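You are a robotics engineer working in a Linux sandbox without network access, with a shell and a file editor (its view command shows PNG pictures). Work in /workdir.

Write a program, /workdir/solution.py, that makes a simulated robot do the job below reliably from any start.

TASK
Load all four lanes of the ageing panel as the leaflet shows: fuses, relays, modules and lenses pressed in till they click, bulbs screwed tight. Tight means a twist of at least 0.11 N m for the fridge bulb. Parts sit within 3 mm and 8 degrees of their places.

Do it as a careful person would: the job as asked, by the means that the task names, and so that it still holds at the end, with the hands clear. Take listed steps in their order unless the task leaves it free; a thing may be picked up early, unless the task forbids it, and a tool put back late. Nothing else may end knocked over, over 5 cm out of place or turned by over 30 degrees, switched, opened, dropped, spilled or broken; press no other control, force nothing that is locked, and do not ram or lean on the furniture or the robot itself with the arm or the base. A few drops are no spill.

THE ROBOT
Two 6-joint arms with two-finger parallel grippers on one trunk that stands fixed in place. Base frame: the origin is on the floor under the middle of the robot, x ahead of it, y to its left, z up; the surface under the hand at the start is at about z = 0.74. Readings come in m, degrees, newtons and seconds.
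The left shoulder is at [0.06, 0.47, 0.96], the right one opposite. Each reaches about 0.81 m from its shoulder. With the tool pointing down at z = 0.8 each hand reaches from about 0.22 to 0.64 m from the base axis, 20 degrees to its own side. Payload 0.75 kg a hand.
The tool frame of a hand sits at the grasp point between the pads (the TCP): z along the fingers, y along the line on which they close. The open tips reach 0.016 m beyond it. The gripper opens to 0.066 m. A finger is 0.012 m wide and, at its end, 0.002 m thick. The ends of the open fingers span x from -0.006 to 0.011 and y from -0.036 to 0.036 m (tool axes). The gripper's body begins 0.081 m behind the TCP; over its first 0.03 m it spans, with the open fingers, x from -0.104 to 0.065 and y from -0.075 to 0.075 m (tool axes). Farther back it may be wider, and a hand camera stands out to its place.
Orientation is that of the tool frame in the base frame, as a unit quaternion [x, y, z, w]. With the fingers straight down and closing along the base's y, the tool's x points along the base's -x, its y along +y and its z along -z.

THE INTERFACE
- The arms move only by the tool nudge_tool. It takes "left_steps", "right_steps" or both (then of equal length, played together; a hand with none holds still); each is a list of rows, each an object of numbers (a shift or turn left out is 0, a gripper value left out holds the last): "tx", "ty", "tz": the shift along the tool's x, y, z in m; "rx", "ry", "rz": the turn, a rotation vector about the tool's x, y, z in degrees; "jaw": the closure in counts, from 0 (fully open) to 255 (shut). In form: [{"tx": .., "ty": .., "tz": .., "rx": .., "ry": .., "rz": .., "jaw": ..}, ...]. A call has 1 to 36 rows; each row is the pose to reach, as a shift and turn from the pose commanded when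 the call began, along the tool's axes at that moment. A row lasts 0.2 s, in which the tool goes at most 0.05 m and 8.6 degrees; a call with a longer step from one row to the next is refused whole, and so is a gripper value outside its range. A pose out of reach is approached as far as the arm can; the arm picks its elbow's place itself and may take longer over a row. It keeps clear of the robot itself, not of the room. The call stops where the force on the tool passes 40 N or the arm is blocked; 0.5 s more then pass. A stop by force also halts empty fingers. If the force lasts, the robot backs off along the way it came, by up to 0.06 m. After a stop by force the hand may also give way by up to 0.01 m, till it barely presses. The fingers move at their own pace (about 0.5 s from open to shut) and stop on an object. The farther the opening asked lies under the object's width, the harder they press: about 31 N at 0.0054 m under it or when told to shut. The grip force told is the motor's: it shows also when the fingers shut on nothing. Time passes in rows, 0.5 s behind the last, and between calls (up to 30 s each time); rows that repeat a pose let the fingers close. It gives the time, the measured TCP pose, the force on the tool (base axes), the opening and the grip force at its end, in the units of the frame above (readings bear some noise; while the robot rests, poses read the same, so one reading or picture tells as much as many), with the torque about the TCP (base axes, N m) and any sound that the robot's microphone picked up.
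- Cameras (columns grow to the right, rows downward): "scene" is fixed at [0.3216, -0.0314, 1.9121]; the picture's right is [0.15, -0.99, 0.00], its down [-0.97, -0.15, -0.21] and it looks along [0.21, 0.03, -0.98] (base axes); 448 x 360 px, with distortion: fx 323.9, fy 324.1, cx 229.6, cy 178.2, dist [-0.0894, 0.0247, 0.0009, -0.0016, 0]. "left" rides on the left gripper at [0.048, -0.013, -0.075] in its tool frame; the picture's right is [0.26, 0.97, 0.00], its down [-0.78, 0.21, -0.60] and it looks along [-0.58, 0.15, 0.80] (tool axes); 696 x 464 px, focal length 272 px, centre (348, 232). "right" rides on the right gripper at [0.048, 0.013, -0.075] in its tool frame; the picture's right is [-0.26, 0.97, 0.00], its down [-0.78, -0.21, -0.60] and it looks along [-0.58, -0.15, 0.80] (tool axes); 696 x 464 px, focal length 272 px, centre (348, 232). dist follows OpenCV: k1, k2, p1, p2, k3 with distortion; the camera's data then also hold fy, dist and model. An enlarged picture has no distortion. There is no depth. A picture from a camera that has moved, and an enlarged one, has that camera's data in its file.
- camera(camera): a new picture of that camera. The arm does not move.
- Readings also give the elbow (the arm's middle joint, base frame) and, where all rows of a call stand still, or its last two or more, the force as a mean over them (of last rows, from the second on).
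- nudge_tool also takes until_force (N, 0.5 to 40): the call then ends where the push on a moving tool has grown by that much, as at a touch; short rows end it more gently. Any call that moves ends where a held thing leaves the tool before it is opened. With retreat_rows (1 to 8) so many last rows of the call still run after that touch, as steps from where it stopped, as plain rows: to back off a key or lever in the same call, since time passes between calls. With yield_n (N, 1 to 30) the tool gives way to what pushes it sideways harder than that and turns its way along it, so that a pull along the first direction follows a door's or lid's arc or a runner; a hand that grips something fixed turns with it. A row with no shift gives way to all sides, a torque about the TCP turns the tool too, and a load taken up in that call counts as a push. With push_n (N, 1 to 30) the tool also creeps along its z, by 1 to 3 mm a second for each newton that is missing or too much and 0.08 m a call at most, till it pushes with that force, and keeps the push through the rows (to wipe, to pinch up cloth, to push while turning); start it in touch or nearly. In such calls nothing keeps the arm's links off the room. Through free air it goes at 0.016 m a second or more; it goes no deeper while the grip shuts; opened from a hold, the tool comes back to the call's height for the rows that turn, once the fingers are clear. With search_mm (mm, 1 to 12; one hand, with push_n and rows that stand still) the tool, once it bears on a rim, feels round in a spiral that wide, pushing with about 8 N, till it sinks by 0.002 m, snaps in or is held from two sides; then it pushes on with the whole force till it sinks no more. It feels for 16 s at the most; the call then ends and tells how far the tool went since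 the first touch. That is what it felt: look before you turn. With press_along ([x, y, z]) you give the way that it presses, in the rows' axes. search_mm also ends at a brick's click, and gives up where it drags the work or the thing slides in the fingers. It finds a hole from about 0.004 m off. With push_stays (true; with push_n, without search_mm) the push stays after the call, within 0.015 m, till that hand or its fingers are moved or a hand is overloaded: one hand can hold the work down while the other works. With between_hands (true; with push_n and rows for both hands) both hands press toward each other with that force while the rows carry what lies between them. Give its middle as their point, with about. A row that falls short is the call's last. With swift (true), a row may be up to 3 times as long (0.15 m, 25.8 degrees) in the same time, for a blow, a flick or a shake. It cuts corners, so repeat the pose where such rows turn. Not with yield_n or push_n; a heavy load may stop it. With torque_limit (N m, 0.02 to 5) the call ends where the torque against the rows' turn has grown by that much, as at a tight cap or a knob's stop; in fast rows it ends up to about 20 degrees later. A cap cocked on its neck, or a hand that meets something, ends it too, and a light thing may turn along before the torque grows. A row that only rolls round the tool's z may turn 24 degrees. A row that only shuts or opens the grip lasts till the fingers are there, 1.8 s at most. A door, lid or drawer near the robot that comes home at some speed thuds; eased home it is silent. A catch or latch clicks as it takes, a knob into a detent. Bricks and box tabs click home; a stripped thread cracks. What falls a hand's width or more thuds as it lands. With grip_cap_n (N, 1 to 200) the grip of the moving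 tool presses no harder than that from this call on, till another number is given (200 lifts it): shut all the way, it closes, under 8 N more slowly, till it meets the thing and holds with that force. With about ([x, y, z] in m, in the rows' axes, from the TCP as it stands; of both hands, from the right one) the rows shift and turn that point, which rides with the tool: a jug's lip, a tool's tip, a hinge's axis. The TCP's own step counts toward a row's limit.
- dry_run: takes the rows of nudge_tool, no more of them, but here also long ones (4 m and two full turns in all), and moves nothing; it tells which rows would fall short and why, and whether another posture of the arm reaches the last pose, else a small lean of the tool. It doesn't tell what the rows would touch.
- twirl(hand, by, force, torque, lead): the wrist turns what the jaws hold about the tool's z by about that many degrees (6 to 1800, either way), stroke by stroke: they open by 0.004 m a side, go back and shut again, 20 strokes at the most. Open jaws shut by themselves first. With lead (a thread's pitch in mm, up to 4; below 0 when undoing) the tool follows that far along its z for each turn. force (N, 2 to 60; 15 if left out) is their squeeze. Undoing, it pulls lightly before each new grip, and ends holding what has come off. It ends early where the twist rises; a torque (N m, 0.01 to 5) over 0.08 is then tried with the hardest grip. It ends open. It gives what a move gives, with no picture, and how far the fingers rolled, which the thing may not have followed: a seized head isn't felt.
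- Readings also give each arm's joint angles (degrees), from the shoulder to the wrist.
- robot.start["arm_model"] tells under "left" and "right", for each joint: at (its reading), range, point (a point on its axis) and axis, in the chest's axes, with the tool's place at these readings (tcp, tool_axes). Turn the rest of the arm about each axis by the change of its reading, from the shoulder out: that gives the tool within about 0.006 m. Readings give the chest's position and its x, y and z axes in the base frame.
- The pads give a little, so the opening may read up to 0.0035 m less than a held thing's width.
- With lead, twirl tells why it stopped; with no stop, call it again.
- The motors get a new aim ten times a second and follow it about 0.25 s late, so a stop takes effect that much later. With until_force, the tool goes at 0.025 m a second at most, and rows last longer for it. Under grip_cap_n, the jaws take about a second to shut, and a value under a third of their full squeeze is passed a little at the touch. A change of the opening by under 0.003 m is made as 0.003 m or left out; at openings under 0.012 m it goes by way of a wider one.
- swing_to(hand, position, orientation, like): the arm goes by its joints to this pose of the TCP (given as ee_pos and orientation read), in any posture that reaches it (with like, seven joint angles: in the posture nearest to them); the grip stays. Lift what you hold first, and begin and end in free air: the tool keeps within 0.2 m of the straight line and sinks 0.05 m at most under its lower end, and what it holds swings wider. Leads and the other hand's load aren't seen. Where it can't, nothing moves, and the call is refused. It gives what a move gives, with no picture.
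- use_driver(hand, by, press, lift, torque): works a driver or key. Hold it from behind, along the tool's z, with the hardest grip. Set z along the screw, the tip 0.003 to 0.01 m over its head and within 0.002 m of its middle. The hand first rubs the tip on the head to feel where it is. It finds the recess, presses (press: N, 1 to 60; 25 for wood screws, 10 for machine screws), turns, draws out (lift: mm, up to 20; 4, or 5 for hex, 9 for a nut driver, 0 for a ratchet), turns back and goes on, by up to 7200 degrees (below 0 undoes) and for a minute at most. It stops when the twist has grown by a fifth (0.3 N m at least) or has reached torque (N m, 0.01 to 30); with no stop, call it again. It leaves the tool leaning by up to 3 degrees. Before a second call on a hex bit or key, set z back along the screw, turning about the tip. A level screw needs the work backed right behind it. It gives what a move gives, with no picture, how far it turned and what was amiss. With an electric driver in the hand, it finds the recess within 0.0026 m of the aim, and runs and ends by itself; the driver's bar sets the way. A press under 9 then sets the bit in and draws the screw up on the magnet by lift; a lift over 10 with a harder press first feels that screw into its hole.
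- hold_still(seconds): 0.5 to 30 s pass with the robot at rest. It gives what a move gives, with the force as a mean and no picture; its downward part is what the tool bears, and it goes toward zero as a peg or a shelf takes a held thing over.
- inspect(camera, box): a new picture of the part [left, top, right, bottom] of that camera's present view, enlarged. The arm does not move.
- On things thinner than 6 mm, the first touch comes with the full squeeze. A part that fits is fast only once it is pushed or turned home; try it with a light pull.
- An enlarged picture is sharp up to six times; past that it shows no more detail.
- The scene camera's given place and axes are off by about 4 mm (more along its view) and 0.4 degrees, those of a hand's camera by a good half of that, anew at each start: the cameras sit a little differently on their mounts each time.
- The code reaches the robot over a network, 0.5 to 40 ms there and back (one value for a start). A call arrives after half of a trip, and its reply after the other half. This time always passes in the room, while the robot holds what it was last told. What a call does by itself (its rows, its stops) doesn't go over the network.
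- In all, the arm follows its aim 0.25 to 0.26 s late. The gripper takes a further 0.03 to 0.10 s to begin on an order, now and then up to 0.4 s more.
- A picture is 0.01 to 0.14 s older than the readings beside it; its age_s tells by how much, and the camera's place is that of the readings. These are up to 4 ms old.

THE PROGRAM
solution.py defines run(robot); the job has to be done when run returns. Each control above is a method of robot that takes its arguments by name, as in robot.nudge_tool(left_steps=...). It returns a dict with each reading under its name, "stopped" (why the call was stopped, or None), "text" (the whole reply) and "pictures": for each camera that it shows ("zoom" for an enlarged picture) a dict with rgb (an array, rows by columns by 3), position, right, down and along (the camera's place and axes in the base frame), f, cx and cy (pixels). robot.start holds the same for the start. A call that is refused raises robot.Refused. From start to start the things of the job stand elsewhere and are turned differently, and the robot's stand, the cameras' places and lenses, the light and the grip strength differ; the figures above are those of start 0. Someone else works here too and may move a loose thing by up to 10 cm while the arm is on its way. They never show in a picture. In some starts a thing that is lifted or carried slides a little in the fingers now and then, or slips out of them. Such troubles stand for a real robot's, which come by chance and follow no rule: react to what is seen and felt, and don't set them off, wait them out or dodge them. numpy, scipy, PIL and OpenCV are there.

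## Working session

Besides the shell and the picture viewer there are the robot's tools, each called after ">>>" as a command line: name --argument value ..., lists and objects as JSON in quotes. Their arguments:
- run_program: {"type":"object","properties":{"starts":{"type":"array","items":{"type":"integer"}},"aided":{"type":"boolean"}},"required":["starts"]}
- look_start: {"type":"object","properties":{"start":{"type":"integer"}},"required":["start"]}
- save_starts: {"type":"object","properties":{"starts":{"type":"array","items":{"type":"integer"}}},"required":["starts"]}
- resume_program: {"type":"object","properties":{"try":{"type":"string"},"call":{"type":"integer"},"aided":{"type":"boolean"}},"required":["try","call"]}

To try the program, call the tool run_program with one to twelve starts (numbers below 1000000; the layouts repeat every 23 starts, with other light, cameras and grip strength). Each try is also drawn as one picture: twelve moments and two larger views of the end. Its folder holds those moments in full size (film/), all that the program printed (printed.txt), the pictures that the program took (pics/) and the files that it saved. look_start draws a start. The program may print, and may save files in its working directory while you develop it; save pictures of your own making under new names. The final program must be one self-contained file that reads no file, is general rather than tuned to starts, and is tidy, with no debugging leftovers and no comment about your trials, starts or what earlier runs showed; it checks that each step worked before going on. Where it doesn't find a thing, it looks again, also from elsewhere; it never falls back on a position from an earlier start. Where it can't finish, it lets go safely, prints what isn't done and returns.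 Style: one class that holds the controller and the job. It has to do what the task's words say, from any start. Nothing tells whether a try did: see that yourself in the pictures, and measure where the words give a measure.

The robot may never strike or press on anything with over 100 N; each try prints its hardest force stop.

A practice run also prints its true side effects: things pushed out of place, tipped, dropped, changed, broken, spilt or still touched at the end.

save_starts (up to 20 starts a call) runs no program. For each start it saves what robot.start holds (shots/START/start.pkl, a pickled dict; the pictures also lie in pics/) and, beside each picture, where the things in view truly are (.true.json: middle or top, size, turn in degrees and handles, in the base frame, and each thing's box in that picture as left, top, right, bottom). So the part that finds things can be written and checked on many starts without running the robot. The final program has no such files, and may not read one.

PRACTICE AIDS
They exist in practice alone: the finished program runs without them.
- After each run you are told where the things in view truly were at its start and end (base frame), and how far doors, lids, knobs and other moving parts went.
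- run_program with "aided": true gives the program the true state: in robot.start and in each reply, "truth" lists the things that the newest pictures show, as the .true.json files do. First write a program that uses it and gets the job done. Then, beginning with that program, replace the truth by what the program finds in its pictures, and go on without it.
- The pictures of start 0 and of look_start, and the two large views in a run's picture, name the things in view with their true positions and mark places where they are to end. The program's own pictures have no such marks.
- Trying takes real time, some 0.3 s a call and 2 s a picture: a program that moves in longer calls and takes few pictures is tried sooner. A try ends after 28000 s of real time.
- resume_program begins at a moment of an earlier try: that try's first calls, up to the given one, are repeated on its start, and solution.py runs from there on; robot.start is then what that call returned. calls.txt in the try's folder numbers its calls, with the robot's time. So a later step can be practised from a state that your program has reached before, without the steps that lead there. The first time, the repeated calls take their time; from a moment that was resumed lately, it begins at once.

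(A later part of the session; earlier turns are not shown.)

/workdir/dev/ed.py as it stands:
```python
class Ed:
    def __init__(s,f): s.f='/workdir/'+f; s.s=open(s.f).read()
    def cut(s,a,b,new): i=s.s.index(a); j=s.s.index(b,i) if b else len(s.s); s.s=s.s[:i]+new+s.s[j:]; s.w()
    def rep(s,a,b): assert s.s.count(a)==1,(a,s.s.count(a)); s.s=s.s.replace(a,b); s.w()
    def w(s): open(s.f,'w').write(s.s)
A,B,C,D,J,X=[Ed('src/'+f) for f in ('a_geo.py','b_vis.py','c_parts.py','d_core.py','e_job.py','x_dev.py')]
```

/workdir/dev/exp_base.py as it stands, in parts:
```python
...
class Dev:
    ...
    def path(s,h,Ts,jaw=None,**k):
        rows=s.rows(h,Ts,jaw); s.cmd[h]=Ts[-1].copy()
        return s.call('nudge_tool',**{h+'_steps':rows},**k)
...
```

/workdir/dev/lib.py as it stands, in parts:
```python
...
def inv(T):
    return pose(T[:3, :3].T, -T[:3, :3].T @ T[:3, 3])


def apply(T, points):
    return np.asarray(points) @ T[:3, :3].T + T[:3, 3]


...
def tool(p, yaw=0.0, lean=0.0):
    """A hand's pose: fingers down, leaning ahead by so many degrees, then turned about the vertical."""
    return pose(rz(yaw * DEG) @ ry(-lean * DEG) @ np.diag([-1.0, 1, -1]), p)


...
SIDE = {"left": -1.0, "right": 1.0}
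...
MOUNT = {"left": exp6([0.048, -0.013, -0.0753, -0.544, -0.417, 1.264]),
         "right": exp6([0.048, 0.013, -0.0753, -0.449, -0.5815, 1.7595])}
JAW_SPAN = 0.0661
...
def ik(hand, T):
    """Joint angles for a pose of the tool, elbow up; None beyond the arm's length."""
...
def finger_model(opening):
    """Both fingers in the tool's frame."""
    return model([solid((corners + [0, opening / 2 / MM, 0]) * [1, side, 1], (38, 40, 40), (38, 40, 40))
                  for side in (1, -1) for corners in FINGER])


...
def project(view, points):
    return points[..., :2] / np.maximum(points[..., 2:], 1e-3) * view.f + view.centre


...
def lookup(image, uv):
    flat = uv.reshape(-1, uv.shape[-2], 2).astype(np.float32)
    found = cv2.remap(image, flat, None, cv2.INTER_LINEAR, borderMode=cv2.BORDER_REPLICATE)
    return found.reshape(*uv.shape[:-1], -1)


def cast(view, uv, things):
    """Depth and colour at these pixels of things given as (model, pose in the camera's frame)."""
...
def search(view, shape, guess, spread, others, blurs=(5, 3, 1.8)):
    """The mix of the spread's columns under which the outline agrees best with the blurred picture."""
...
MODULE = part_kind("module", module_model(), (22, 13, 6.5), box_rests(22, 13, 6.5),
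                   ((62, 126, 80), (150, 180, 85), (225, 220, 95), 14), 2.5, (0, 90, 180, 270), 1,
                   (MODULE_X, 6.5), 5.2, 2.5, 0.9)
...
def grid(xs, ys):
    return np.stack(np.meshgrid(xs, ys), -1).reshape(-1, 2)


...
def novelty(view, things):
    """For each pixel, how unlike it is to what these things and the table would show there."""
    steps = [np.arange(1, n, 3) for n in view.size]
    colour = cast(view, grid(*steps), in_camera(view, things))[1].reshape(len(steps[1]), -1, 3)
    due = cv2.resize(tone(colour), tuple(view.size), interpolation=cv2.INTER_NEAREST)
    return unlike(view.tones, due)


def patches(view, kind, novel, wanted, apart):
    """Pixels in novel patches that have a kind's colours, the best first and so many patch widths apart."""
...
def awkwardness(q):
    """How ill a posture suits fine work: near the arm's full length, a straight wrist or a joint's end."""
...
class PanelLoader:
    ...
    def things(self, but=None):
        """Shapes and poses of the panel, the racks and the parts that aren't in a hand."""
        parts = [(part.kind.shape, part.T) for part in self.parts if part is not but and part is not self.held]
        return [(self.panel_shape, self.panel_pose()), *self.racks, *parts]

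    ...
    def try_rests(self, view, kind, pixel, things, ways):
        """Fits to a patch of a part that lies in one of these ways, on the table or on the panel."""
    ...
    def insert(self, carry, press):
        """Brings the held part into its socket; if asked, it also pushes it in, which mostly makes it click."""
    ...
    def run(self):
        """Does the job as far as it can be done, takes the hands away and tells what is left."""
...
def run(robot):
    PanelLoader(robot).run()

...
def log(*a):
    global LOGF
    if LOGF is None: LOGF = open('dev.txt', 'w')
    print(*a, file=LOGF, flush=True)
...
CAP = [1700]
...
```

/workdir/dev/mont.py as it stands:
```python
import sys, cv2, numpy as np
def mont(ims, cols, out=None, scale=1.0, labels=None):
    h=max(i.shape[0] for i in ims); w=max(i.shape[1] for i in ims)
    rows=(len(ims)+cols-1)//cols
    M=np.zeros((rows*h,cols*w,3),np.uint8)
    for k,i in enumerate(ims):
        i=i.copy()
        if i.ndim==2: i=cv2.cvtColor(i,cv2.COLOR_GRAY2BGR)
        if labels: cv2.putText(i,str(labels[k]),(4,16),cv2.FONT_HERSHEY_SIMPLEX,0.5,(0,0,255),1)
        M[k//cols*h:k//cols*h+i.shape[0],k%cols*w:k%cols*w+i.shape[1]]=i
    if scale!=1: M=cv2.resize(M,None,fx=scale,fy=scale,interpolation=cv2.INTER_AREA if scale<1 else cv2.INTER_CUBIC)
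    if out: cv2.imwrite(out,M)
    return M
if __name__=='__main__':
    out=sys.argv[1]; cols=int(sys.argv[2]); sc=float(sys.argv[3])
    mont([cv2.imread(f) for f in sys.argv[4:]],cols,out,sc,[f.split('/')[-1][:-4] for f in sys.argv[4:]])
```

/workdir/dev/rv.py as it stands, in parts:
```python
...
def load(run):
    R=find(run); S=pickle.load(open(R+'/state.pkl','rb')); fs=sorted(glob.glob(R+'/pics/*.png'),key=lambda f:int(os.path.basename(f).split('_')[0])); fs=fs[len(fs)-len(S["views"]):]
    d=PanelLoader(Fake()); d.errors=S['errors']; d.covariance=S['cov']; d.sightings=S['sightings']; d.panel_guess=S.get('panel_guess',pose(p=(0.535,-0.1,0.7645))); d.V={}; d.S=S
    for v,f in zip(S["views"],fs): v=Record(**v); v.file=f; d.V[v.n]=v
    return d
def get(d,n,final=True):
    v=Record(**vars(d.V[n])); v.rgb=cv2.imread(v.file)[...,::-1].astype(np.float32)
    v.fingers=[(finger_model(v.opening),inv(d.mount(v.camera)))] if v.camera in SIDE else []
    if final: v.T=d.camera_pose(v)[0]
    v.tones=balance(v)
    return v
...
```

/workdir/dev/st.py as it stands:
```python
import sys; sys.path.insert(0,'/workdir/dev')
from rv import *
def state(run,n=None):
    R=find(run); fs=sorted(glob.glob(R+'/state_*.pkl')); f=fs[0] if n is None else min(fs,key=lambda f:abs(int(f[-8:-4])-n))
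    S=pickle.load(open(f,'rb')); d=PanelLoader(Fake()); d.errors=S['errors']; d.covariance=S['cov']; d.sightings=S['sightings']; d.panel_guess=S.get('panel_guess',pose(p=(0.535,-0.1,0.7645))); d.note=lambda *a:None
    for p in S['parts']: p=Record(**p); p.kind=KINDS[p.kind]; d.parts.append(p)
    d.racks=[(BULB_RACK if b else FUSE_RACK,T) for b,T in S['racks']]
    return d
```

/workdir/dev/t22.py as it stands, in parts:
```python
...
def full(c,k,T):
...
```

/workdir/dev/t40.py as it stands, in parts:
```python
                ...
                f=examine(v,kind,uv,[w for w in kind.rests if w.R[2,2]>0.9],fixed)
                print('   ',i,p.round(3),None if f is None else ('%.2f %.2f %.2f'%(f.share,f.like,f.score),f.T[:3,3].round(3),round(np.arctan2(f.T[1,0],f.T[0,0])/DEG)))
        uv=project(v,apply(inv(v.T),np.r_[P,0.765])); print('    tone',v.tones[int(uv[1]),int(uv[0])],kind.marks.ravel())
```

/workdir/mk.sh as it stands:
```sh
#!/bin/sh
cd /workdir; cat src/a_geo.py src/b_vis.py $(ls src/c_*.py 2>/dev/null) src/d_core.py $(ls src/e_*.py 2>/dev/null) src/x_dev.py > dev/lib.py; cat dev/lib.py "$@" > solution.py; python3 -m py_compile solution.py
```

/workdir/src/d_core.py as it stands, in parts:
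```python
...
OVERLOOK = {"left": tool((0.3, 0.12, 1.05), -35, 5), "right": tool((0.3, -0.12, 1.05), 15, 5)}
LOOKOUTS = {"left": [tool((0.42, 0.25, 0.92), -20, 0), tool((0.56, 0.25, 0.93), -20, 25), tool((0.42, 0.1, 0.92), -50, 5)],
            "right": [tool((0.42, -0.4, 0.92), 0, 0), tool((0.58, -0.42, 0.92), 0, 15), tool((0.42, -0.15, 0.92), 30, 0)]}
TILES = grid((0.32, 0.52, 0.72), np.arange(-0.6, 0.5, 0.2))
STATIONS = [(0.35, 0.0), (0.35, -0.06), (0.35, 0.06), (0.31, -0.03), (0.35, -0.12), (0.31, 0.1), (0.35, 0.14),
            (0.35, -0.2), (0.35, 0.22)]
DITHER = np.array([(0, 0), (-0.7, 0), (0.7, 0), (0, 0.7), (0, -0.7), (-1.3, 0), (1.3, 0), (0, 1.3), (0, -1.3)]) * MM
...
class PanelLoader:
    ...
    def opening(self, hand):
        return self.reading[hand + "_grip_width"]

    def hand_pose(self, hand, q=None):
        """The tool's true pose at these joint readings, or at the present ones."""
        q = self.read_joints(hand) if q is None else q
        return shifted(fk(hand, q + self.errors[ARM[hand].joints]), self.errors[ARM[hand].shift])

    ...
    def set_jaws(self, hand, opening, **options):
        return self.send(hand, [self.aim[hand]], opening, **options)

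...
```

View /workdir/v/a.png

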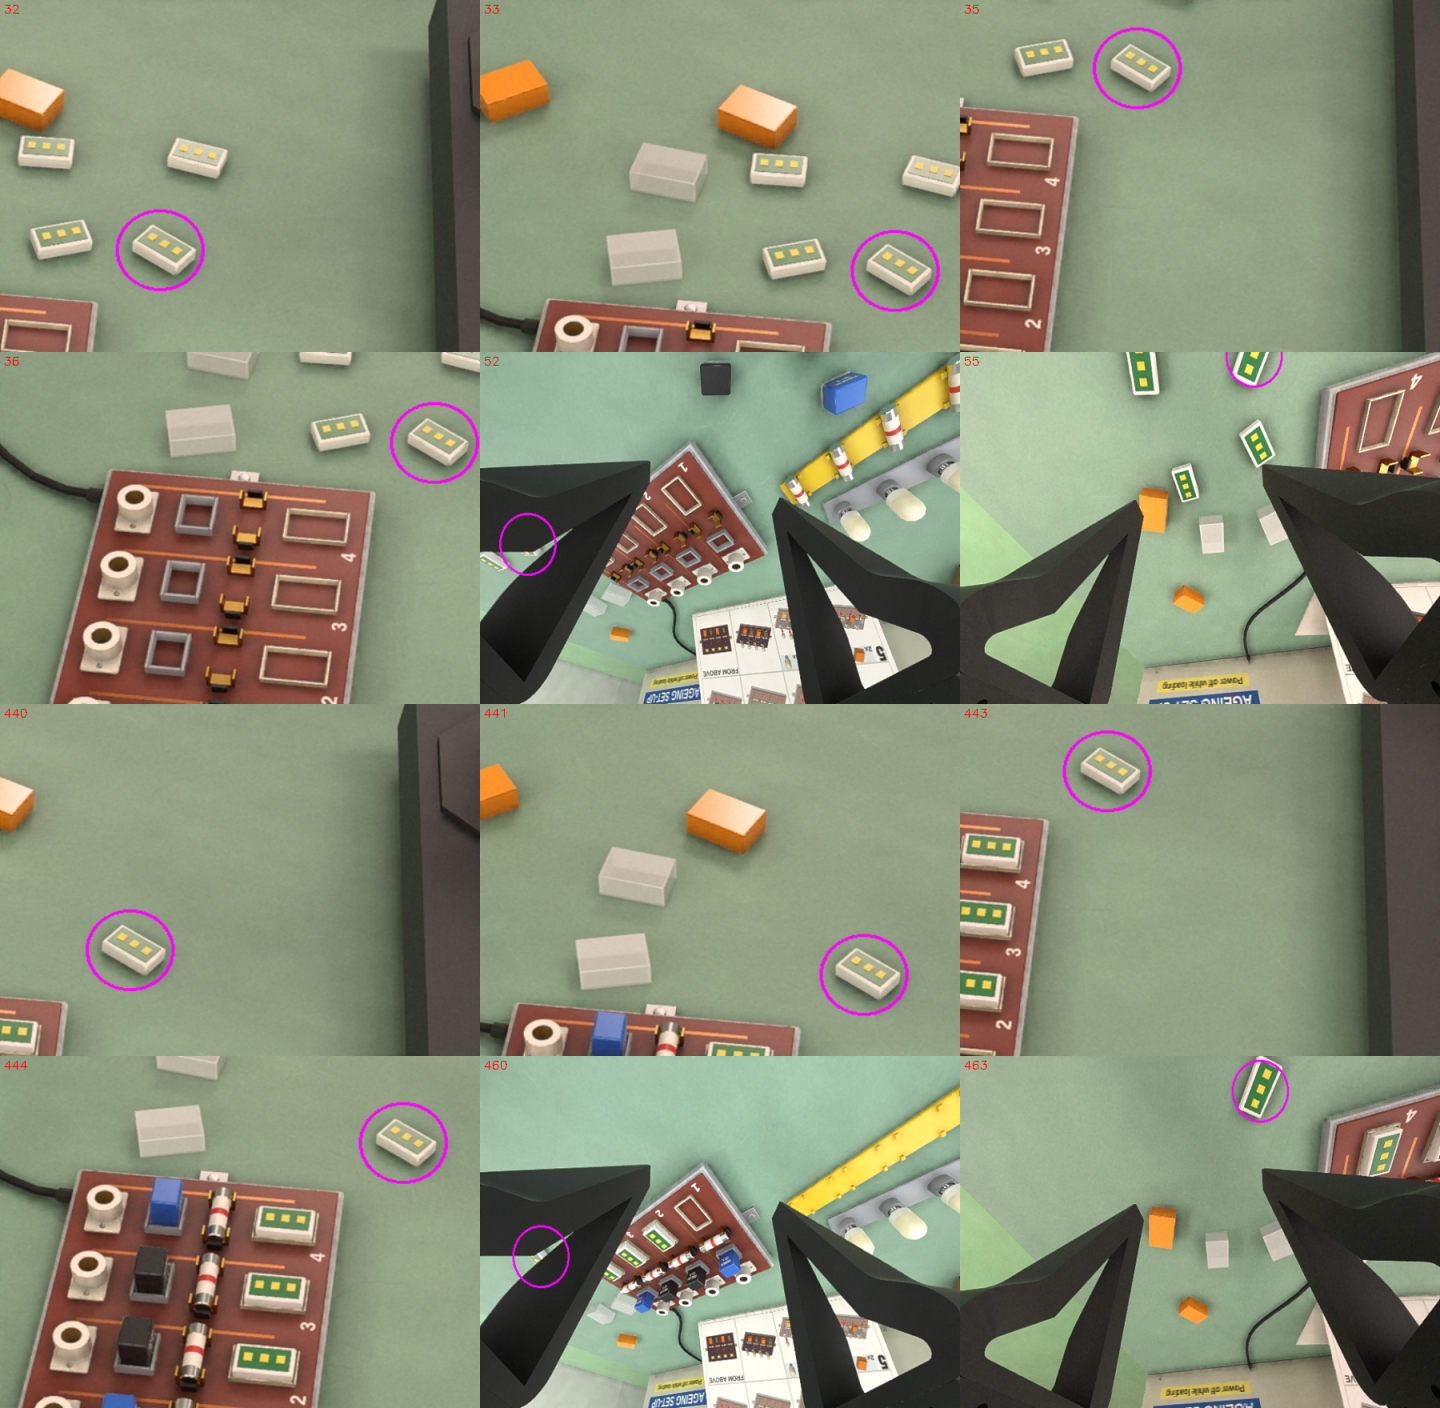

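```bash
cd /workdir; cat > /tmp/t4.py <<'EOF'
import sys; sys.path.insert(0,'/workdir/dev')
from rv import *
d=load('43:246'); P=np.array([0.375,-0.329,0.746])
for n in (32,33,35,36,440,443):
    v=get(d,n); things=d.things(); novel=novelty(v,things); uv=project(v,apply(inv(v.T),P))
    px=patches(v,MODULE,novel,np.ones(novel.shape),1.2); print(n,'patch',[p for p in px if np.linalg.norm(p-uv)<40], uv.round())
    for f in d.try_rests(v,MODULE,uv,things,MODULE.rests[:1]): print('   %.2f %.2f %.2f'%(f.share,f.like,f.score))
    print('   top',lookup(v.rgb,uv[None]+[[0,0],[6,6],[-6,-6],[0,8],[60,0]]).round())
# coverage of lookouts
G=grid(np.arange(0.26,0.8,0.02),np.arange(0.44,-0.66,-0.02)); Q=np.c_[G,np.full(len(G),0.755)]
def cover(L):
    cnt=np.zeros(len(G),int)
    for h,ss in L.items():
        for s in ss:
            print(h,s[:3,3],round(awkwardness(ik(h,s)),1))
            v=Record(f=272.,centre=np.array([348,232.]),size=np.array([696,464]),T=s@MOUNT[h]); C=apply(inv(v.T),Q); uv=project(v,C)
            ok=(np.abs(uv/v.size-0.5)<0.4).all(1)&(C[:,2]>0)&(np.linalg.norm(C,axis=1)<0.42)
            dep=cast(v,uv,[(finger_model(JAW_SPAN),inv(MOUNT[h]))])[0]; cnt+=ok&np.isinf(dep)
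    for row in cnt.reshape(55,-1).T[::-2]: print(''.join(map(str,row)).replace('0','.'))
cover(LOOKOUTS)
cover({"left": [tool((0.42, 0.25, 0.92), -20, 0), tool((0.56, 0.25, 0.93), -20, 25), tool((0.42, 0.1, 0.92), -50, 5), tool((0.3, 0.2, 0.95), -20, -15)],
       "right": [tool((0.35, -0.42, 0.95), 0, -12), tool((0.55, -0.42, 0.93), 0, 10), tool((0.42, -0.15, 0.92), 30, 0), tool((0.3,-0.12,0.95),20,-15)]})
EOF
python3 /tmp/t4.py
```

```text
32 patch [] [150. 255.]
   0.25 -0.22 0.02
   0.76 -0.26 0.50
   top [[155. 168. 138.]
 [144. 148. 123.]
 [158. 168. 139.]
 [219. 203. 185.]
 [145. 160. 132.]]
33 patch [] [388. 275.]
   0.73 -0.39 0.33
   0.78 -0.27 0.51
   top [[155. 168. 138.]
 [148. 153. 128.]
 [163. 174. 145.]
 [224. 209. 188.]
 [145. 159. 131.]]
35 patch [] [166.  69.]
   0.20 -0.22 -0.02
   0.23 -0.42 -0.19
   top [[156. 168. 138.]
 [154. 157. 133.]
 [159. 170. 141.]
 [218. 203. 184.]
 [143. 158. 129.]]
36 patch [] [406.  92.]
   0.05 -0.20 -0.14
   0.24 -0.30 -0.06
   top [[157. 168. 139.]
 [153. 158. 131.]
 [159. 171. 142.]
 [218. 204. 184.]
 [140. 152. 125.]]
440 patch [] [122. 251.]
   0.89 -0.28 0.61
   0.17 -0.29 -0.12
   top [[156. 168. 137.]
 [147. 153. 127.]
 [160. 170. 142.]
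 [222. 206. 188.]
 [142. 157. 129.]]
443 patch [] [137.  69.]
   0.03 -0.18 -0.15
   0.21 -0.21 -0.00
   top [[155. 166. 137.]
 [152. 157. 132.]
 [160. 172. 142.]
 [211. 198. 177.]
 [143. 158. 129.]]
left [0.42 0.25 0.92] 0.0
left [0.56 0.25 0.93] 0.0
left [0.42 0.1  0.92] 0.0
right [ 0.42 -0.4   0.92] 0.0
right [ 0.58 -0.42  0.92] 0.0
right [ 0.42 -0.15  0.92] 0.0
1111111111111111111....................1111111111111...
111111111111111111............111.......1111111111.....
11111222223332211...121..1111112211112212222222111.1111
1111122223333322222223333211111121112222222222222221111
.11112222333333222344333322211111...1223333222222222111
......111222222211322222222222111...1122221122222221111
111...111222222221112222222222211.111112221111111..1...
111111111222222211111112222222232221111221111111.....11
1111111111112211111111111221111122222222211111111111111
1111111111111112222222211111111111122211111111111111111
..........11111111333222211111............111111111111.
....................122111111.....................11...
........................1111...........................
.......................................................
left [0.42 0.25 0.92] 0.0
left [0.56 0.25 0.93] 0.0
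left [0.42 0.1  0.92] 0.0
left [0.3  0.2  0.95] 0.0
right [ 0.35 -0.42  0.95] 0.0
right [ 0.55 -0.42  0.93] 0.0
right [ 0.42 -0.15  0.92] 0.0
right [ 0.3  -0.12  0.95] 0.0
1111111111111111111...................11111111111111...
111111111111111111.....................1111111111111...
11111222223332211...121..11111221.......1111111111.....
11111222233333222222233332111112211111..1111111111..111
.111122223333332223443333222111121111123333222211111111
......111233333211322222223333211...2333332222222222111
111...2223333333322243333333333221211122221222222222221
11111122233333332233333333333333222111222111111111121..
111111122222332222233322233222222211111221111111111....
22111112222222233333433222222223321111.12211111111.....
11111...11222222224332333222221121112221222111111..1111
11111111111111111...12212222211122222222222211111111111
1111111111111111........1222111111111122222111111111111
1111111111111111222222221111111111111111111..1111111111
```

```bash
cd /workdir; cp -r src dev/src_043; cat > /tmp/e1.py <<'EOF'
from ed import *
D.cut('LOOKOUTS = {','TILES =','''LOOKOUTS = {"left": [tool((0.42, 0.25, 0.92), -20, 0), tool((0.56, 0.25, 0.93), -20, 25),
                     tool((0.42, 0.1, 0.92), -50, 5), tool((0.3, 0.2, 0.95), -20, -15)],
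            "right": [tool((0.35, -0.42, 0.95), 0, -12), tool((0.55, -0.42, 0.93), 0, 10),
                      tool((0.42, -0.15, 0.92), 30, 0), tool((0.3, -0.12, 0.95), 20, -15)]}
''')
EOF
PYTHONPATH=dev:$PYTHONPATH python3 /tmp/e1.py
cat > dev/inj.py <<'EOF'
CAP[0]=2400
def go(d):
    rng=np.random.default_rng(int(abs(d.robot.start['left_ee_pos'][0])*1e4))
    due={g:int(rng.integers(0,5 if g in('fuse','relay','bulb') else 4)) for g in ('fuse','relay','module','lens','bulb')}
    follow,travel=d.follow,d.travel; state={'drop':False}
    def tr(hand,T,opening=None):
        if d.held:
            g=d.held.kind.name.split()[-1]; due[g]-=1; state['drop']=due[g]==-1
        return travel(hand,T,opening)
    def fo(hand,poses,opening=None,**o):
        if not state['drop']: return follow(hand,poses,opening,**o)
        state['drop']=False
        k=int(len(poses)*rng.uniform(0.15,0.95))+1; follow(hand,poses[:k]); w=d.opening(hand)
        d.set_jaws(hand,w+0.008); d.robot.hold_still(seconds=0.5); r=d.set_jaws(hand,0); d.astray=set(SIDE)
        log('   NOTE DROP',d.held.kind.name,d.hand_pose(hand)[:3,3]); return r
    d.follow,d.travel=fo,tr
    d.fatal=lambda t:len(t)>18
    d.run()
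EOF
./mk.sh dev/inj.py
```

```text
(no output)
```

>>> run_program --starts '[1,3,6,9,12,14]' --aided true

```text
start 1: the program ran to its end; ended at 3058 s after 2401 calls; force stops 0; side effects: age lens3 is still touched; picture: runs/044_start1/film.png
truly, at the start (base frame, m): banded fuse middle [0.542, 0.314, 0.753], turned 12.0 degrees; banded fuse middle [0.554, 0.257, 0.753], turned 12.0 degrees; banded fuse middle [0.565, 0.202, 0.753], turned 12.0 degrees; banded fuse middle [0.578, 0.143, 0.753], turned 12.0 degrees; blue relay middle [0.44, 0.195, 0.758], turned -71.0 degrees; black relay middle [0.379, 0.057, 0.758], turned -88.0 degrees; black relay middle [0.423, 0.144, 0.758], turned -70.0 degrees; blue relay middle [0.384, 0.225, 0.758], turned -90.0 degrees; chip module middle [0.375, -0.322, 0.746], turned -53.0 degrees; chip module middle [0.394, -0.396, 0.746], turned -94.0 degrees; chip module middle [0.511, -0.327, 0.746], turned -92.0 degrees; chip module middle [0.407, -0.548, 0.746], turned -56.0 degrees; clear lens middle [0.594, -0.306, 0.751], turned -98.0 degrees; orange lens middle [0.716, -0.414, 0.751], turned -96.0 degrees; clear lens middle [0.594, -0.392, 0.751], turned -121.0 degrees; orange lens middle [0.629, -0.469, 0.751], turned -70.0 degrees
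truly, at the end (base frame, m): banded fuse middle [0.521, 0.006, 0.775], turned -90.0 degrees; banded fuse middle [0.521, -0.066, 0.775], turned -90.0 degrees; banded fuse middle [0.521, -0.136, 0.775], turned -90.0 degrees; banded fuse middle [0.521, -0.205, 0.775], turned -90.0 degrees; blue relay middle [0.563, -0.205, 0.782], turned -89.0 degrees; black relay middle [0.574, -0.132, 0.786], turned -60.0 degrees; black relay middle [0.563, -0.065, 0.783], turned -91.0 degrees; blue relay middle [0.563, 0.006, 0.783], turned -91.0 degrees; chip module middle [0.469, 0.005, 0.771], turned -90.0 degrees; chip module middle [0.469, -0.135, 0.771], turned -90.0 degrees; chip module middle [0.469, -0.065, 0.771], turned -90.0 degrees; chip module middle [0.469, -0.205, 0.771], turned -90.0 degrees; clear lens middle [0.469, 0.005, 0.776], turned 90.0 degrees; orange lens middle [0.469, -0.065, 0.776], turned -90.0 degrees; clear lens middle [0.469, -0.135, 0.776], turned 90.0 degrees; orange lens middle [0.469, -0.203, 0.789], turned 90.0 degrees
ABORT cap

start 3: the program ran to its end; ended at 2809 s after 2401 calls; force stops 0; side effects: age lens3 is still touched; picture: runs/044_start3/film.png
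truly, at the start (base frame, m): banded fuse middle [0.543, 0.304, 0.753], turned 7.0 degrees; banded fuse middle [0.55, 0.247, 0.753], turned 7.0 degrees; banded fuse middle [0.557, 0.191, 0.753], turned 7.0 degrees; banded fuse middle [0.564, 0.131, 0.753], turned 7.0 degrees; blue relay middle [0.398, 0.282, 0.758], turned -78.0 degrees; black relay middle [0.372, 0.081, 0.758], turned -88.0 degrees; black relay middle [0.468, 0.095, 0.758], turned -92.0 degrees; blue relay middle [0.486, 0.158, 0.758], turned -60.0 degrees; chip module middle [0.506, -0.333, 0.746], turned -73.0 degrees; chip module middle [0.435, -0.415, 0.746], turned -92.0 degrees; chip module middle [0.512, -0.42, 0.746], turned -66.0 degrees; chip module middle [0.391, -0.471, 0.746], turned -60.0 degrees; clear lens middle [0.596, -0.341, 0.751], turned -86.0 degrees; orange lens middle [0.683, -0.355, 0.751], turned -71.0 degrees; clear lens middle [0.657, -0.43, 0.751], turned -79.0 degrees; orange lens middle [0.576, -0.488, 0.751], turned -61.0 degrees
truly, at the end (base frame, m): banded fuse middle [0.521, 0.006, 0.775], turned -90.0 degrees; banded fuse middle [0.521, -0.066, 0.775], turned -90.0 degrees; banded fuse middle [0.521, -0.135, 0.775], turned -90.0 degrees; banded fuse middle [0.521, -0.206, 0.775], turned -90.0 degrees; blue relay middle [0.563, 0.006, 0.783], turned -89.0 degrees; black relay middle [0.563, -0.136, 0.783], turned -89.0 degrees; black relay middle [0.562, -0.065, 0.783], turned -91.0 degrees; blue relay middle [0.563, -0.205, 0.782], turned -88.0 degrees; chip module middle [0.469, 0.005, 0.771], turned 90.0 degrees; chip module middle [0.469, -0.135, 0.771], turned -90.0 degrees; chip module middle [0.469, -0.205, 0.771], turned -90.0 degrees; clear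 lens middle [0.469, 0.005, 0.776], turned -90.0 degrees; orange lens middle [0.469, -0.065, 0.776], turned -90.0 degrees; clear lens middle [0.469, -0.135, 0.776], turned -90.0 degrees; orange lens middle [0.469, -0.205, 0.789], turned 90.0 degrees; fridge bulb middle [0.632, 0.352, 0.776], turned -78.0 degrees
ABORT cap

start 6: the program ran to its end; ended at 3288 s after 2264 calls; force stops 2, the hardest at 44 N; side effects: age lens1 is still touched; picture: runs/044_start6/film.png
truly, at the start (base frame, m): banded fuse middle [0.547, 0.312, 0.753], turned 11.0 degrees; banded fuse middle [0.558, 0.255, 0.753], turned 11.0 degrees; banded fuse middle [0.569, 0.201, 0.753], turned 11.0 degrees; banded fuse middle [0.581, 0.142, 0.753], turned 11.0 degrees; blue relay middle [0.364, 0.18, 0.758], turned -94.0 degrees; black relay middle [0.386, 0.073, 0.758], turned -98.0 degrees; black relay middle [0.446, 0.171, 0.758], turned -60.0 degrees; blue relay middle [0.441, 0.233, 0.758], turned -121.0 degrees; chip module middle [0.508, -0.328, 0.746], turned -91.0 degrees; chip module middle [0.489, -0.395, 0.746], turned -110.0 degrees; chip module middle [0.377, -0.34, 0.746], turned -93.0 degrees; chip module middle [0.485, -0.501, 0.746], turned -56.0 degrees; clear lens middle [0.643, -0.296, 0.751], turned -94.0 degrees; orange lens middle [0.72, -0.394, 0.751], turned -82.0 degrees; clear lens middle [0.608, -0.39, 0.751], turned -97.0 degrees; orange lens middle [0.635, -0.488, 0.751], turned -116.0 degrees
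truly, at the end (base frame, m): 
ABORT carry

start 9: the program ran to its end; ended at 2951 s after 1443 calls; force stops 0; side effects: none; picture: runs/044_start9/film.png
truly, at the start (base frame, m): banded fuse middle [0.565, 0.336, 0.753], turned 1.0 degrees; banded fuse middle [0.566, 0.278, 0.753], turned 1.0 degrees; banded fuse middle [0.566, 0.222, 0.753], turned 1.0 degrees; banded fuse middle [0.567, 0.162, 0.753], turned 1.0 degrees; blue relay middle [0.381, 0.303, 0.758], turned -58.0 degrees; black relay middle [0.434, 0.15, 0.758], turned -97.0 degrees; black relay middle [0.536, 0.111, 0.758], turned -85.0 degrees; blue relay middle [0.49, 0.159, 0.758], turned -53.0 degrees; chip module middle [0.455, -0.312, 0.746], turned -90.0 degrees; chip module middle [0.384, -0.304, 0.746], turned -63.0 degrees; chip module middle [0.483, -0.406, 0.746], turned -95.0 degrees; chip module middle [0.433, -0.515, 0.746], turned -130.0 degrees; clear lens middle [0.548, -0.328, 0.751], turned -85.0 degrees; orange lens middle [0.552, -0.465, 0.751], turned -83.0 degrees; clear lens middle [0.689, -0.393, 0.751], turned -67.0 degrees; orange lens middle [0.705, -0.548, 0.751], turned -94.0 degrees
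truly, at the end (base frame, m): banded fuse middle [0.521, -0.066, 0.775], turned -90.0 degrees; banded fuse middle [0.521, -0.136, 0.775], turned -90.0 degrees; banded fuse middle [0.521, -0.205, 0.775], turned -90.0 degrees; banded fuse middle [0.559, 0.128, 0.747], turned -7.0 degrees; blue relay middle [0.563, 0.006, 0.783], turned -89.0 degrees; black relay middle [0.563, -0.065, 0.782], turned -91.0 degrees; black relay middle [0.563, -0.135, 0.782], turned -89.0 degrees; blue relay middle [0.563, -0.205, 0.782], turned -90.0 degrees; chip module middle [0.469, 0.005, 0.771], turned -90.0 degrees; chip module middle [0.469, -0.135, 0.771], turned -90.0 degrees; clear lens middle [0.469, 0.005, 0.776], turned 91.0 degrees; orange lens middle [0.469, -0.065, 0.776], turned -90.0 degrees; clear lens middle [0.469, -0.135, 0.776], turned -91.0 degrees; orange lens middle [0.469, -0.205, 0.776], turned -90.0 degrees; fridge bulb middle [0.611, -0.065, 0.799], turned -107.0 degrees; fridge bulb middle [0.611, -0.135, 0.799], turned 178.0 degrees
Not done: fuse in lane 1, bulb in lane 1

start 12: the program ran to its end; ended at 2916 s after 1414 calls; force stops 5, the hardest at 40 N; side effects: none; picture: runs/044_start12/film.png
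truly, at the start (base frame, m): banded fuse middle [0.557, 0.295, 0.753], turned 2.0 degrees; banded fuse middle [0.558, 0.237, 0.753], turned 2.0 degrees; banded fuse middle [0.56, 0.181, 0.753], turned 2.0 degrees; banded fuse middle [0.562, 0.121, 0.753], turned 2.0 degrees; blue relay middle [0.415, 0.172, 0.758], turned -110.0 degrees; black relay middle [0.364, 0.137, 0.758], turned -121.0 degrees; black relay middle [0.493, 0.171, 0.758], turned -95.0 degrees; blue relay middle [0.428, 0.235, 0.758], turned -105.0 degrees; chip module middle [0.444, -0.331, 0.746], turned -56.0 degrees; chip module middle [0.51, -0.392, 0.746], turned -96.0 degrees; chip module middle [0.418, -0.482, 0.746], turned -71.0 degrees; chip module middle [0.395, -0.404, 0.746], turned -80.0 degrees; clear lens middle [0.658, -0.318, 0.751], turned -67.0 degrees; orange lens middle [0.673, -0.494, 0.751], turned -96.0 degrees; clear lens middle [0.572, -0.337, 0.751], turned -81.0 degrees; orange lens middle [0.588, -0.463, 0.751], turned -95.0 degrees
truly, at the end (base frame, m): 
ABORT lens

start 14: the program ran to its end; ended at 3049 s after 2401 calls; force stops 0; side effects: none; picture: runs/044_start14/film.png
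truly, at the start (base frame, m): banded fuse middle [0.574, 0.308, 0.753], turned -4.0 degrees; banded fuse middle [0.57, 0.25, 0.753], turned -4.0 degrees; banded fuse middle [0.566, 0.194, 0.753], turned -4.0 degrees; banded fuse middle [0.562, 0.134, 0.753], turned -4.0 degrees; blue relay middle [0.358, 0.17, 0.758], turned -55.0 degrees; black relay middle [0.409, 0.13, 0.758], turned -95.0 degrees; black relay middle [0.492, 0.164, 0.758], turned -110.0 degrees; blue relay middle [0.412, 0.229, 0.758], turned -57.0 degrees; chip module middle [0.486, -0.309, 0.746], turned -86.0 degrees; chip module middle [0.39, -0.373, 0.746], turned -94.0 degrees; chip module middle [0.514, -0.443, 0.746], turned -94.0 degrees; chip module middle [0.493, -0.533, 0.746], turned -104.0 degrees; clear lens middle [0.595, -0.328, 0.751], turned -56.0 degrees; orange lens middle [0.516, -0.383, 0.751], turned -83.0 degrees; clear lens middle [0.677, -0.362, 0.751], turned -101.0 degrees; orange lens middle [0.568, -0.558, 0.751], turned -74.0 degrees
truly, at the end (base frame, m): banded fuse middle [0.521, 0.006, 0.775], turned -90.0 degrees; banded fuse middle [0.521, -0.066, 0.775], turned -90.0 degrees; banded fuse middle [0.521, -0.206, 0.775], turned -90.0 degrees; banded fuse middle [0.539, -0.15, 0.771], turned -75.0 degrees; blue relay middle [0.563, -0.205, 0.782], turned -88.0 degrees; black relay middle [0.563, -0.136, 0.783], turned -89.0 degrees; black relay middle [0.562, -0.065, 0.783], turned 89.0 degrees; blue relay middle [0.563, 0.005, 0.782], turned -89.0 degrees; chip module middle [0.469, 0.005, 0.771], turned -90.0 degrees; chip module middle [0.469, -0.135, 0.771], turned -90.0 degrees; clear lens middle [0.348, 0.003, 0.751], turned 151.0 degrees; orange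 lens middle [0.469, -0.065, 0.776], turned -91.0 degrees; clear lens middle [0.469, -0.135, 0.776], turned -91.0 degrees; orange lens middle [0.469, -0.205, 0.776], turned -91.0 degrees; fridge bulb middle [0.652, 0.326, 0.776], turned -88.0 degrees; fridge bulb middle [0.654, 0.268, 0.776], turned -88.0 degrees
ABORT cap
```

```bash
cd /workdir; cat dev/odd.py; for s in 1 3; do echo "--- $s"; grep "=====\|TROUBLE\|NOTE\|PLAN\|TRUTH \[(" runs/044_start$s/dev.txt | awk '/=====/{printf "\n%s %s %s:",$2,$3,$4} /PLAN/{printf " P"; if($2=="none") printf "none"} /TROUBLE/{printf " T-%s",$2} /NOTE/{printf " [%s]",$0} /TRUTH/{printf " %s",substr($0,10,150)}' | cut -c1-420; echo; done
```

```text
import sys,subprocess,re,glob
run=sys.argv[1]; W=int(sys.argv[2]) if len(sys.argv)>2 else 260
for d in sorted(glob.glob('/workdir/runs/%03d_start*'%int(run)),key=lambda d:int(d.split('start')[-1])):
    st=d.split('start')[-1]
    if len(sys.argv)>3 and st not in sys.argv[3:]: continue
    out=subprocess.run(['python3','/workdir/dev/brief.py',run+':'+st,'0','999','5000'],capture_output=True,text=True).stdout.split('\n')
    txt='\n'.join(out); print('--- start',st,'snaps',txt.count('SNAP'),'carries',len(re.findall(r'#\d+ [lr] c',txt)),'pops',txt.count('POP'),'thud',txt.count('THUD'),'slip',txt.count('SLIP'),open(d+'/printed.txt').read().strip()[-120:].replace('\n','; '))
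    head=''
    for l in out:
        if l.startswith('=='): head=l[3:]; continue
        l=re.sub(r' f\((0\.[89]\d|1\.00),[^)]*\)','',l).strip()
        strokes=l.count(' z')
        if re.search(r'TROUBLE|THUD|POP|SLIP|FSTOP|none|LEANT|REACH|CRACK| f\(|h\(',l) or l.count('[')>3 or l.count(' H(')>1 or strokes>22:
            print('  ',head,l if len(l)<W else l[:W*2//3]+' ... '+l[-W//3:])
--- 1

fuse 3 : P P
fuse 2 : P [   NOTE DROP fuse [0.529 0.07  0.808]] T-carry [('banded fuse', [0.537, 0.147, 0.747], -45.0, 40)] P P
fuse 1 : P P
fuse 0 : P
blue relay 3: P P
black relay 2: P [   NOTE DROP black relay [ 0.562 -0.148  0.829]] T-carry [('banded fuse', [0.521, 0.006, 0.775], -90.0, 12), ('banded fuse', [0.521, -0.136, 0.775], -90.0, 39), ('black relay', [0.574, -0.132, 0.786], -60.0, P Pnone
black relay 1: P P
blue relay 0: P
black relay 2: Pnone
black relay 2: Pnone
module 3 : P
module 2 : P [   NOTE DROP module [ 0.416 -0.369  0.781]] T-carry [('banded fuse', [0.521, 0.006, 0.775], -90.0, 12), ('banded fuse', [0.521, -0.136, 0.775], -90.0, 39), ('black relay', [0.574, -0.132, 0.786], -60.0, P
module 1 : P
module 0 : P
orange lens 3: P [   NOTE DROP orange lens [ 0.568 -0.338  0.809]] T-carry [('banded fuse', [0.521, 0.006, 0.775], -90.0, 12), ('banded fuse', [0.521, -0.136, 0.775], -90.0, 39), ('black relay', [0.574, -0.132, 0.786], -60.0, P T-lens [('banded fuse', [0.521, 0.006, 0.775], -90.0, 12), ('banded fuse', [0.521, -0.136, 0.775], -90.0, 39), ('black relay', [0.574, -0.132, 0.786], -60.0,
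clear lens 2: P
orange lens 1: P
clear lens 0: P
orange lens 3: P T-find [('banded fuse', [0.521, 0.006, 0.775], -90.0, 12), ('banded fuse', [0.521, -0.136, 0.775], -90.0, 39), ('black relay', [0.574, -0.132, 0.786], -60.0, P T-carry [('banded fuse', [0.521, 0.006, 0.775], -90.0, 12), ('banded fuse', [0.521, -0.136, 0.775], -90.0, 39), ('black relay', [0.574, -0.132, 0.786], -60.0, P T-carry [('banded fuse', [0.521, 0.006, 0.775], -90.0, 12), ('banded fuse', [0.521
orange lens 3: P [   NOTE ABORT cap]

--- 3

fuse 3 : P P
fuse 2 : P P [   NOTE DROP fuse [ 0.525 -0.101  0.813]] T-carry [('banded fuse', [0.522, -0.086, 0.779], -85.0, 49)] P P
fuse 1 : P P
fuse 0 : P
blue relay 3: P P
black relay 2: P
black relay 1: P [   NOTE DROP black relay [0.494 0.035 0.83 ]] T-carry [('banded fuse', [0.521, 0.006, 0.775], -90.0, 11), ('banded fuse', [0.521, -0.066, 0.775], -90.0, 12), ('banded fuse', [0.521, -0.135, 0.775], -90.0, P T-carry [('banded fuse', [0.521, 0.006, 0.775], -90.0, 11), ('banded fuse', [0.521, -0.066, 0.775], -90.0, 12), ('banded fuse', [0.521, -0.135, 0.775], -90.0, P T-carry [('banded fuse', [0.521, 0
blue relay 0: P
module 3 : P
module 2 : P
module 1 : P [   NOTE DROP module [ 0.503 -0.233  0.821]] T-carry [('banded fuse', [0.521, 0.006, 0.775], -90.0, 11), ('banded fuse', [0.521, -0.066, 0.775], -90.0, 12), ('banded fuse', [0.521, -0.135, 0.775], -90.0, P
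module 0 : P
orange lens 3: P [   NOTE DROP orange lens [ 0.489 -0.244  0.83 ]] T-carry [('banded fuse', [0.521, 0.006, 0.775], -90.0, 11), ('banded fuse', [0.521, -0.066, 0.775], -90.0, 12), ('banded fuse', [0.521, -0.135, 0.775], -90.0, P T-lens [('banded fuse', [0.521, 0.006, 0.775], -90.0, 11), ('banded fuse', [0.521, -0.066, 0.775], -90.0, 12), ('banded fuse', [0.521, -0.135, 0.775], -90.0,
clear lens 2: P
orange lens 1: P
clear lens 0: P
orange lens 3: P T-carry [('banded fuse', [0.521, 0.006, 0.775], -90.0, 11), ('banded fuse', [0.521, -0.066, 0.775], -90.0, 12), ('banded fuse', [0.521, -0.135, 0.775], -90.0, P T-carry [('banded fuse', [0.521, 0.006, 0.775], -90.0, 11), ('banded fuse', [0.521, -0.066, 0.775], -90.0, 12), ('banded fuse', [0.521, -0.135, 0.775], -90.0, P T-carry [('banded fuse', [0.521, 0.006, 0.775], -90.0, 11), ('banded fuse', [0.52
```

```bash
cd /workdir; cat > dev/tr.py <<'EOF'
import sys,glob,re,ast
# tr.py run start... : installs with troubles
def seated(n,c,y):
    X={'fuse':(0.521,0.775),'relay':(0.563,0.7825),'module':(0.469,0.771),'lens':(0.469,0.776),'bulb':(0.611,0.799)}.get(n.split()[-1])
    return X and abs(c[0]-X[0])<0.002 and abs(c[2]-X[1])<0.0015
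for st in sys.argv[2:]:
    R='/workdir/runs/%03d_start%s'%(int(sys.argv[1]),st); print('---',st,open(R+'/printed.txt').read().strip()); line='';n=0;kind='';last=''
    def flush():
        if 'T-' in line or 'none' in line or 'DROP' in line or 'ref' in line: print(line[:int(__import__('os').environ.get('W',520))])
    for l in open(R+'/dev.txt'):
        w=l.split()
        if not w: continue
        if w[0][0]=='#': n=int(w[0][1:])
        elif w[0]=='=====': flush(); line='%s:'%' '.join(w[1:]); kind=w[-2]; last=''
        elif w[0]=='PLAN':
            m=re.search(r'(left|right) cost (\S+) from \[(.*?)\] yaw (\S+) lean (\S+) .* to (\S+)',l)
            line+=' #%d'%n+(' none' if not m else '%s%s(%s)%s/%s>%s'%(m[1][0],m[2],','.join('%.0f'%(float(x)*1e3) for x in m[3].split()),m[4],m[5],m[6][0]))
        elif w[0]=='TROUBLE': line+=' T-'+w[1]
        elif w[0]=='NOTE': line+=' DROP' if w[1]=='DROP' else ' '+' '.join(w[1:5])
        elif w[0]=='TRUTH':
            t=str([([round(x*1e3) for x in c],int(y),ti) for nm,c,y,ti in ast.literal_eval(l.strip()[6:]) if kind in nm and not seated(nm,c,y)]).replace(' ','')
            if t!=last and t!='[]': line+=t
            last=t
    flush()
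EOF
python3 dev/tr.py 44 1 3 6 9 12 14
```

```text
--- 1 ABORT cap
fuse 2: #87l14.0(565,195,753)12/40>0 DROP T-carry[([537,147,747],-45,40)] #112l15.6(537,140,747)-46/35>0 #148r3.3(519,-4,781)89/35>2
black relay 2: #269r2.0(378,53,758)91/25>2 DROP T-carry[([574,-132,786],-60,70)] #328r2.1(561,-145,810)-1/20>2 #329 none
black relay 2: #431 none
black relay 2: #471 none
module 2: #511r3.4(388,-402,746)-95/5>2 DROP T-carry #533r2.1(412,-370,746)25/5>2
orange lens 3: #612r2.4(621,-477,751)19/15>3 DROP T-carry[([574,-347,763],90,141)] #672r3.1(708,-424,751)-7/30>3 T-lens
orange lens 3: #799r2.4(568,-338,792)10/13>3 T-find[([574,-342,751],89,180)] #806r2.5(568,-349,751)-2/20>3 T-carry[([469,-205,792],90,180)] #1006r2.5(568,-349,752)-2/10>3 T-carry[([468,-207,792],89,180)] #1166r2.7(568,-349,752)-2/5>3 T-carry[([472,-207,792],89,179)] #1336r3.0(566,-351,752)-2/0>3 T-carry[([469,-205,792],90,180)] #1508r3.1(565,-353,752)-2/25>3 T-carry[([470,-205,793],90,180)] #1685r3.5(564,-355,752)-3/-5>3 T-carry[([468,-205,792],90,180)] #1855r3.6(562,-357,752)87/15>3 T-carry[([470,-206,791],90,179)
--- 3 ABORT cap
fuse 2: #95l13.8(553,187,753)7/40>0 #116r3.6(518,-0,781)90/40>2 DROP T-carry[([522,-86,779],-85,49)] #176r1.4(526,-97,801)90/25>2 #177r4.8(518,-100,790)90/23>2
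black relay 1: #353r6.3(465,92,758)88/50>1 DROP T-carry[([511,147,751],91,90)] #378l10.6(503,141,758)0/15>N T-carry #407l10.7(503,141,758)1/10>N T-carry #435l17.2(508,144,751)1/55>N #467r3.2(347,2,758)-1/35>1
module 1: #627r2.2(431,-420,746)-2/10>1 DROP T-carry[([520,-293,750],-176,16)] #652r2.1(501,-337,746)17/15>1
orange lens 3: #713r2.4(571,-492,751)28/15>3 DROP T-carry[([497,-335,751],132,180)] #738r2.7(678,-360,751)19/25>3 T-lens
orange lens 3: #857r2.4(495,-339,751)42/15>3 T-carry[([471,-205,793],89,180)] #1018r2.5(495,-339,752)42/10>3 T-carry[([469,-206,792],90,180)] #1186r2.5(493,-340,752)42/20>3 T-carry[([470,-204,793],90,180)] #1369r2.7(491,-340,752)43/5>3 T-carry[([470,-204,794],90,180)] #1524r3.0(490,-342,752)43/0>3 T-carry[([470,-205,794],90,179)] #1680r3.2(490,-344,752)43/25>3 T-carry[([469,-206,792],88,179)] #1854r3.4(492,-345,752)42/-5>3 T-carry[([470,-205,792],90,179)] #2007r3.8(493,-347,752)43/30>3 T-carry[([470,-203,794],89,17
--- 6 ABORT carry
fuse 2: #89l14.3(568,198,753)11/40>0 #111r4.1(519,0,781)89/39>2 DROP T-carry[([521,-60,778],-89,63)] #137r2.4(519,-64,781)91/31>2
black relay 2: #296r2.3(385,71,758)82/30>2 DROP T-carry[([501,-55,781],-174,92)] #355l9.5(445,169,758)-60/15>N #372r2.1(348,1,757)-0/20>2
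black relay 1: #395 none
black relay 1: #472 none
black relay 1: #510r22.4(497,-57,783)-77/-35>N #512r30.3(501,-55,782)94/12>N T-carry[([501,-57,784],-174,90)] #532r4.8(549,-147,829)1/46>1 T-find[([500,-57,781],-180,90)] #590 none
module 3: #594r2.0(483,-504,746)34/10>3 T-carry #632r2.1(482,-502,746)35/5>3 T-carry #670r2.1(482,-501,746)34/15>3 T-carry #708r2.3(480,-498,746)35/20>3 T-carry #746r2.3(479,-497,746)34/-0>3 T-carry #998r2.7(491,-450,748)34/-5>3 #999r31.0(505,-460,748)-14/-30>N #1014l16.9(351,58,761)89/-35>N DROP #1033r3.2(352,-62,747)8/10>3
clear lens 2: #1184r4.0(606,-393,751)-8/5>2 DROP T-carry[([588,-326,758],23,90)] #1207r2.6(585,-331,751)113/10>2 T-carry #1244r2.7(585,-332,751)113/15>2 T-carry[([584,-329,759],-154,96)] #1274r2.7(578,-337,751)116/5>2 T-carry[([575,-335,764],-151,115)] #1304r2.7(565,-345,751)116/20>2 T-carry[([562,-343,761],-151,103)] #1337r3.0(553,-353,751)117/-0>2 #1357r22.3(556,-348,759)-153/-35>N #1373r3.6(351,1,751)-179/0>2 T-carry[([469,-134,792],-90,180)] #1536r3.8(352,3,751)-180/-5>2 T-carry[([468,-136,790],-90,180)] #1704r
orange lens 1: #1867r3.5(718,-397,751)8/30>1 T-carry refused the pose is #2066r2.9(458,-74,801)-1/26>1 T-carry ABORT carry
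--- 9 Not done: fuse in lane 1, bulb in lane 1
fuse 3: #28l13.4(560,162,753)0/40>0 DROP T-carry #68l13.7(559,222,753)0/35>0 #104r4.0(513,5,782)90/40>3
fuse 0: #230 none
fuse 0: #234 none
fuse 0: #254 none
black relay 2: #333l9.7(527,106,758)-86/20>N #349r2.0(349,3,757)-0/20>2 T-find #357r2.1(335,65,758)86/25>2
black relay 1: #403l10.7(428,150,758)-98/15>N DROP T-carry #428r6.6(407,134,758)28/50>1
module 1: #553r2.2(448,-313,746)0/15>1 DROP T-carry #577r2.3(462,-66,778)1/21>1
clear lens 0: #705r4.4(540,-330,751)94/30>0 DROP T-carry[([523,-187,790],-107,23)] #752r16.3(517,-186,790)-16/11>N #769l3.3(349,-3,750)-90/30>0
bulb 3: #815l18.2(624,174,776)-0/45>0 DROP T-carry #874l17.9(620,144,805)-8/46>0 T-find #915l18.5(620,144,805)-8/51>0 T-find #956l19.9(627,232,776)30/60>0 #976r6.4(605,5,807)30/50>3
bulb 0: #1328 none
bulb 0: #1367 none
bulb 0: #1405 none
--- 12 ABORT lens
fuse 1: #146l14.5(560,234,753)2/40>0 DROP T-carry[([538,96,747],-47,104)] #171l15.4(559,292,753)1/35>0 #207r4.0(521,1,781)89/40>1
fuse 0: #241 none
fuse 0: #245 none
fuse 0: #265 none
blue relay 3: #285l9.0(417,169,758)-109/15>N #316r1.5(349,-0,758)-1/20>3 DROP T-carry[([467,-100,775],88,90)] #341r2.4(463,-105,834)88/12>3 #361r2.7(462,-114,802)89/10>3 T-carry #374r2.3(462,-104,834)87/12>3 #394r3.9(457,-113,826)84/3>3 T-carry #408r2.3(462,-104,834)87/12>3 #428r2.9(466,-108,786)90/10>3 T-carry[([451,-95,775],90,90)] #441r2.0(448,-99,819)90/11>3 #461r2.0(445,-109,803)89/21>3 T-carry
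black relay 1: #543l11.6(494,168,758)-96/15>N #559r4.2(348,1,758)88/40>1 T-carry[([451,-95,775],90,90)] #641r4.4(342,27,757)101/35>1
blue relay 0: #677r15.9(450,-99,813)-1/17>N T-carry[([451,-95,775],90,90)] #690r15.8(449,-99,818)-1/18>N #710r16.3(438,-90,823)-6/26>N #712l15.4(430,233,758)-106/15>N #727l7.9(349,1,758)-119/50>0 T-home #783l9.2(564,1,782)-2/56>0 T-home #845l10.3(565,2,782)-0/61>0
blue relay 3: #887 none
blue relay 3: #893r2.0(450,-98,815)89/11>3 T-carry[([451,-95,775],90,90)] #924r2.4(449,-99,832)90/7>3 #944r4.8(444,-110,818)1/11>3 T-carry #957r2.2(451,-98,813)90/5>3 #977r2.0(446,-108,802)89/19>3 T-carry #990r2.1(451,-98,813)90/6>3 #1010r2.1(446,-109,808)89/26>3 T-carry[([453,-95,775],89,90)] #1023r2.1(451,-98,816)89/16>3 #1043r2.2(453,-104,786)92/33>3 T-carry[([452,-95,775],89,90)] #1055r2.1(451,-99,815)88/16>3 T-carry
module 0: #1167r7.2(443,-334,747)33/20>0 DROP T-carry #1226r4.4(483,-239,805)30/22>0 T-find #1268r4.5(483,-239,805)30/27>0 #1269r22.2(526,-223,795)100/14>N #1271 none
module 0: #1311 none
module 0: #1349 none
orange lens 3: #1387r2.5(670,-498,751)-6/20>3 T-lens ABORT lens
--- 14 ABORT cap
fuse 3: #28l15.3(567,135,753)-4/40>0 #65r4.7(526,6,782)90/41>3 DROP T-carry[([539,-150,771],-75,88)] #127r1.1(539,-149,798)90/19>3 T-carry #182l15.6(571,196,753)-4/40>0 #200r5.4(526,8,781)90/45>3
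fuse 2: #221 none
fuse 2: #332 none
fuse 2: #372 none
blue relay 3: #410l9.1(363,171,758)-55/15>N DROP #426r1.7(350,1,759)90/20>3
module 2: #585r2.0(520,-442,746)-3/10>2 DROP T-carry #607r2.0(496,-194,786)0/8>2
clear lens 0: #770r4.3(600,-326,751)34/30>0 DROP T-carry[([485,-24,786],79,157)] #819r13.7(489,-19,789)77/28>N #838l3.5(351,0,752)-120/30>0 T-carry[([469,5,791],-90,180)] #982l3.6(350,1,753)-121/35>0 T-carry[([469,6,789],-89,180)] #1140l3.8(350,0,753)-121/25>0 T-carry[([469,6,789],-90,180)] #1291l4.2(349,1,754)-122/40>0 T-carry #1449l4.8(349,-0,753)-122/20>0 T-carry #1600l5.0(348,3,753)-122/45>0 T-carry[([471,4,789],-89,180)] #1759l5.5(348,1,753)-122/30>0 T-carry[([470,4,791],-90,179)] #1913l5.6(348,1,753)-122/35>0
clear lens 0: #2075l3.5(352,2,753)-120/30>0 T-carry[([470,4,792],-90,179)] #2235l3.6(354,3,753)-119/35>0 T-carry[([470,5,791],-89,179)] #2393l3.8(354,3,753)-118/25>0 ABORT cap
```

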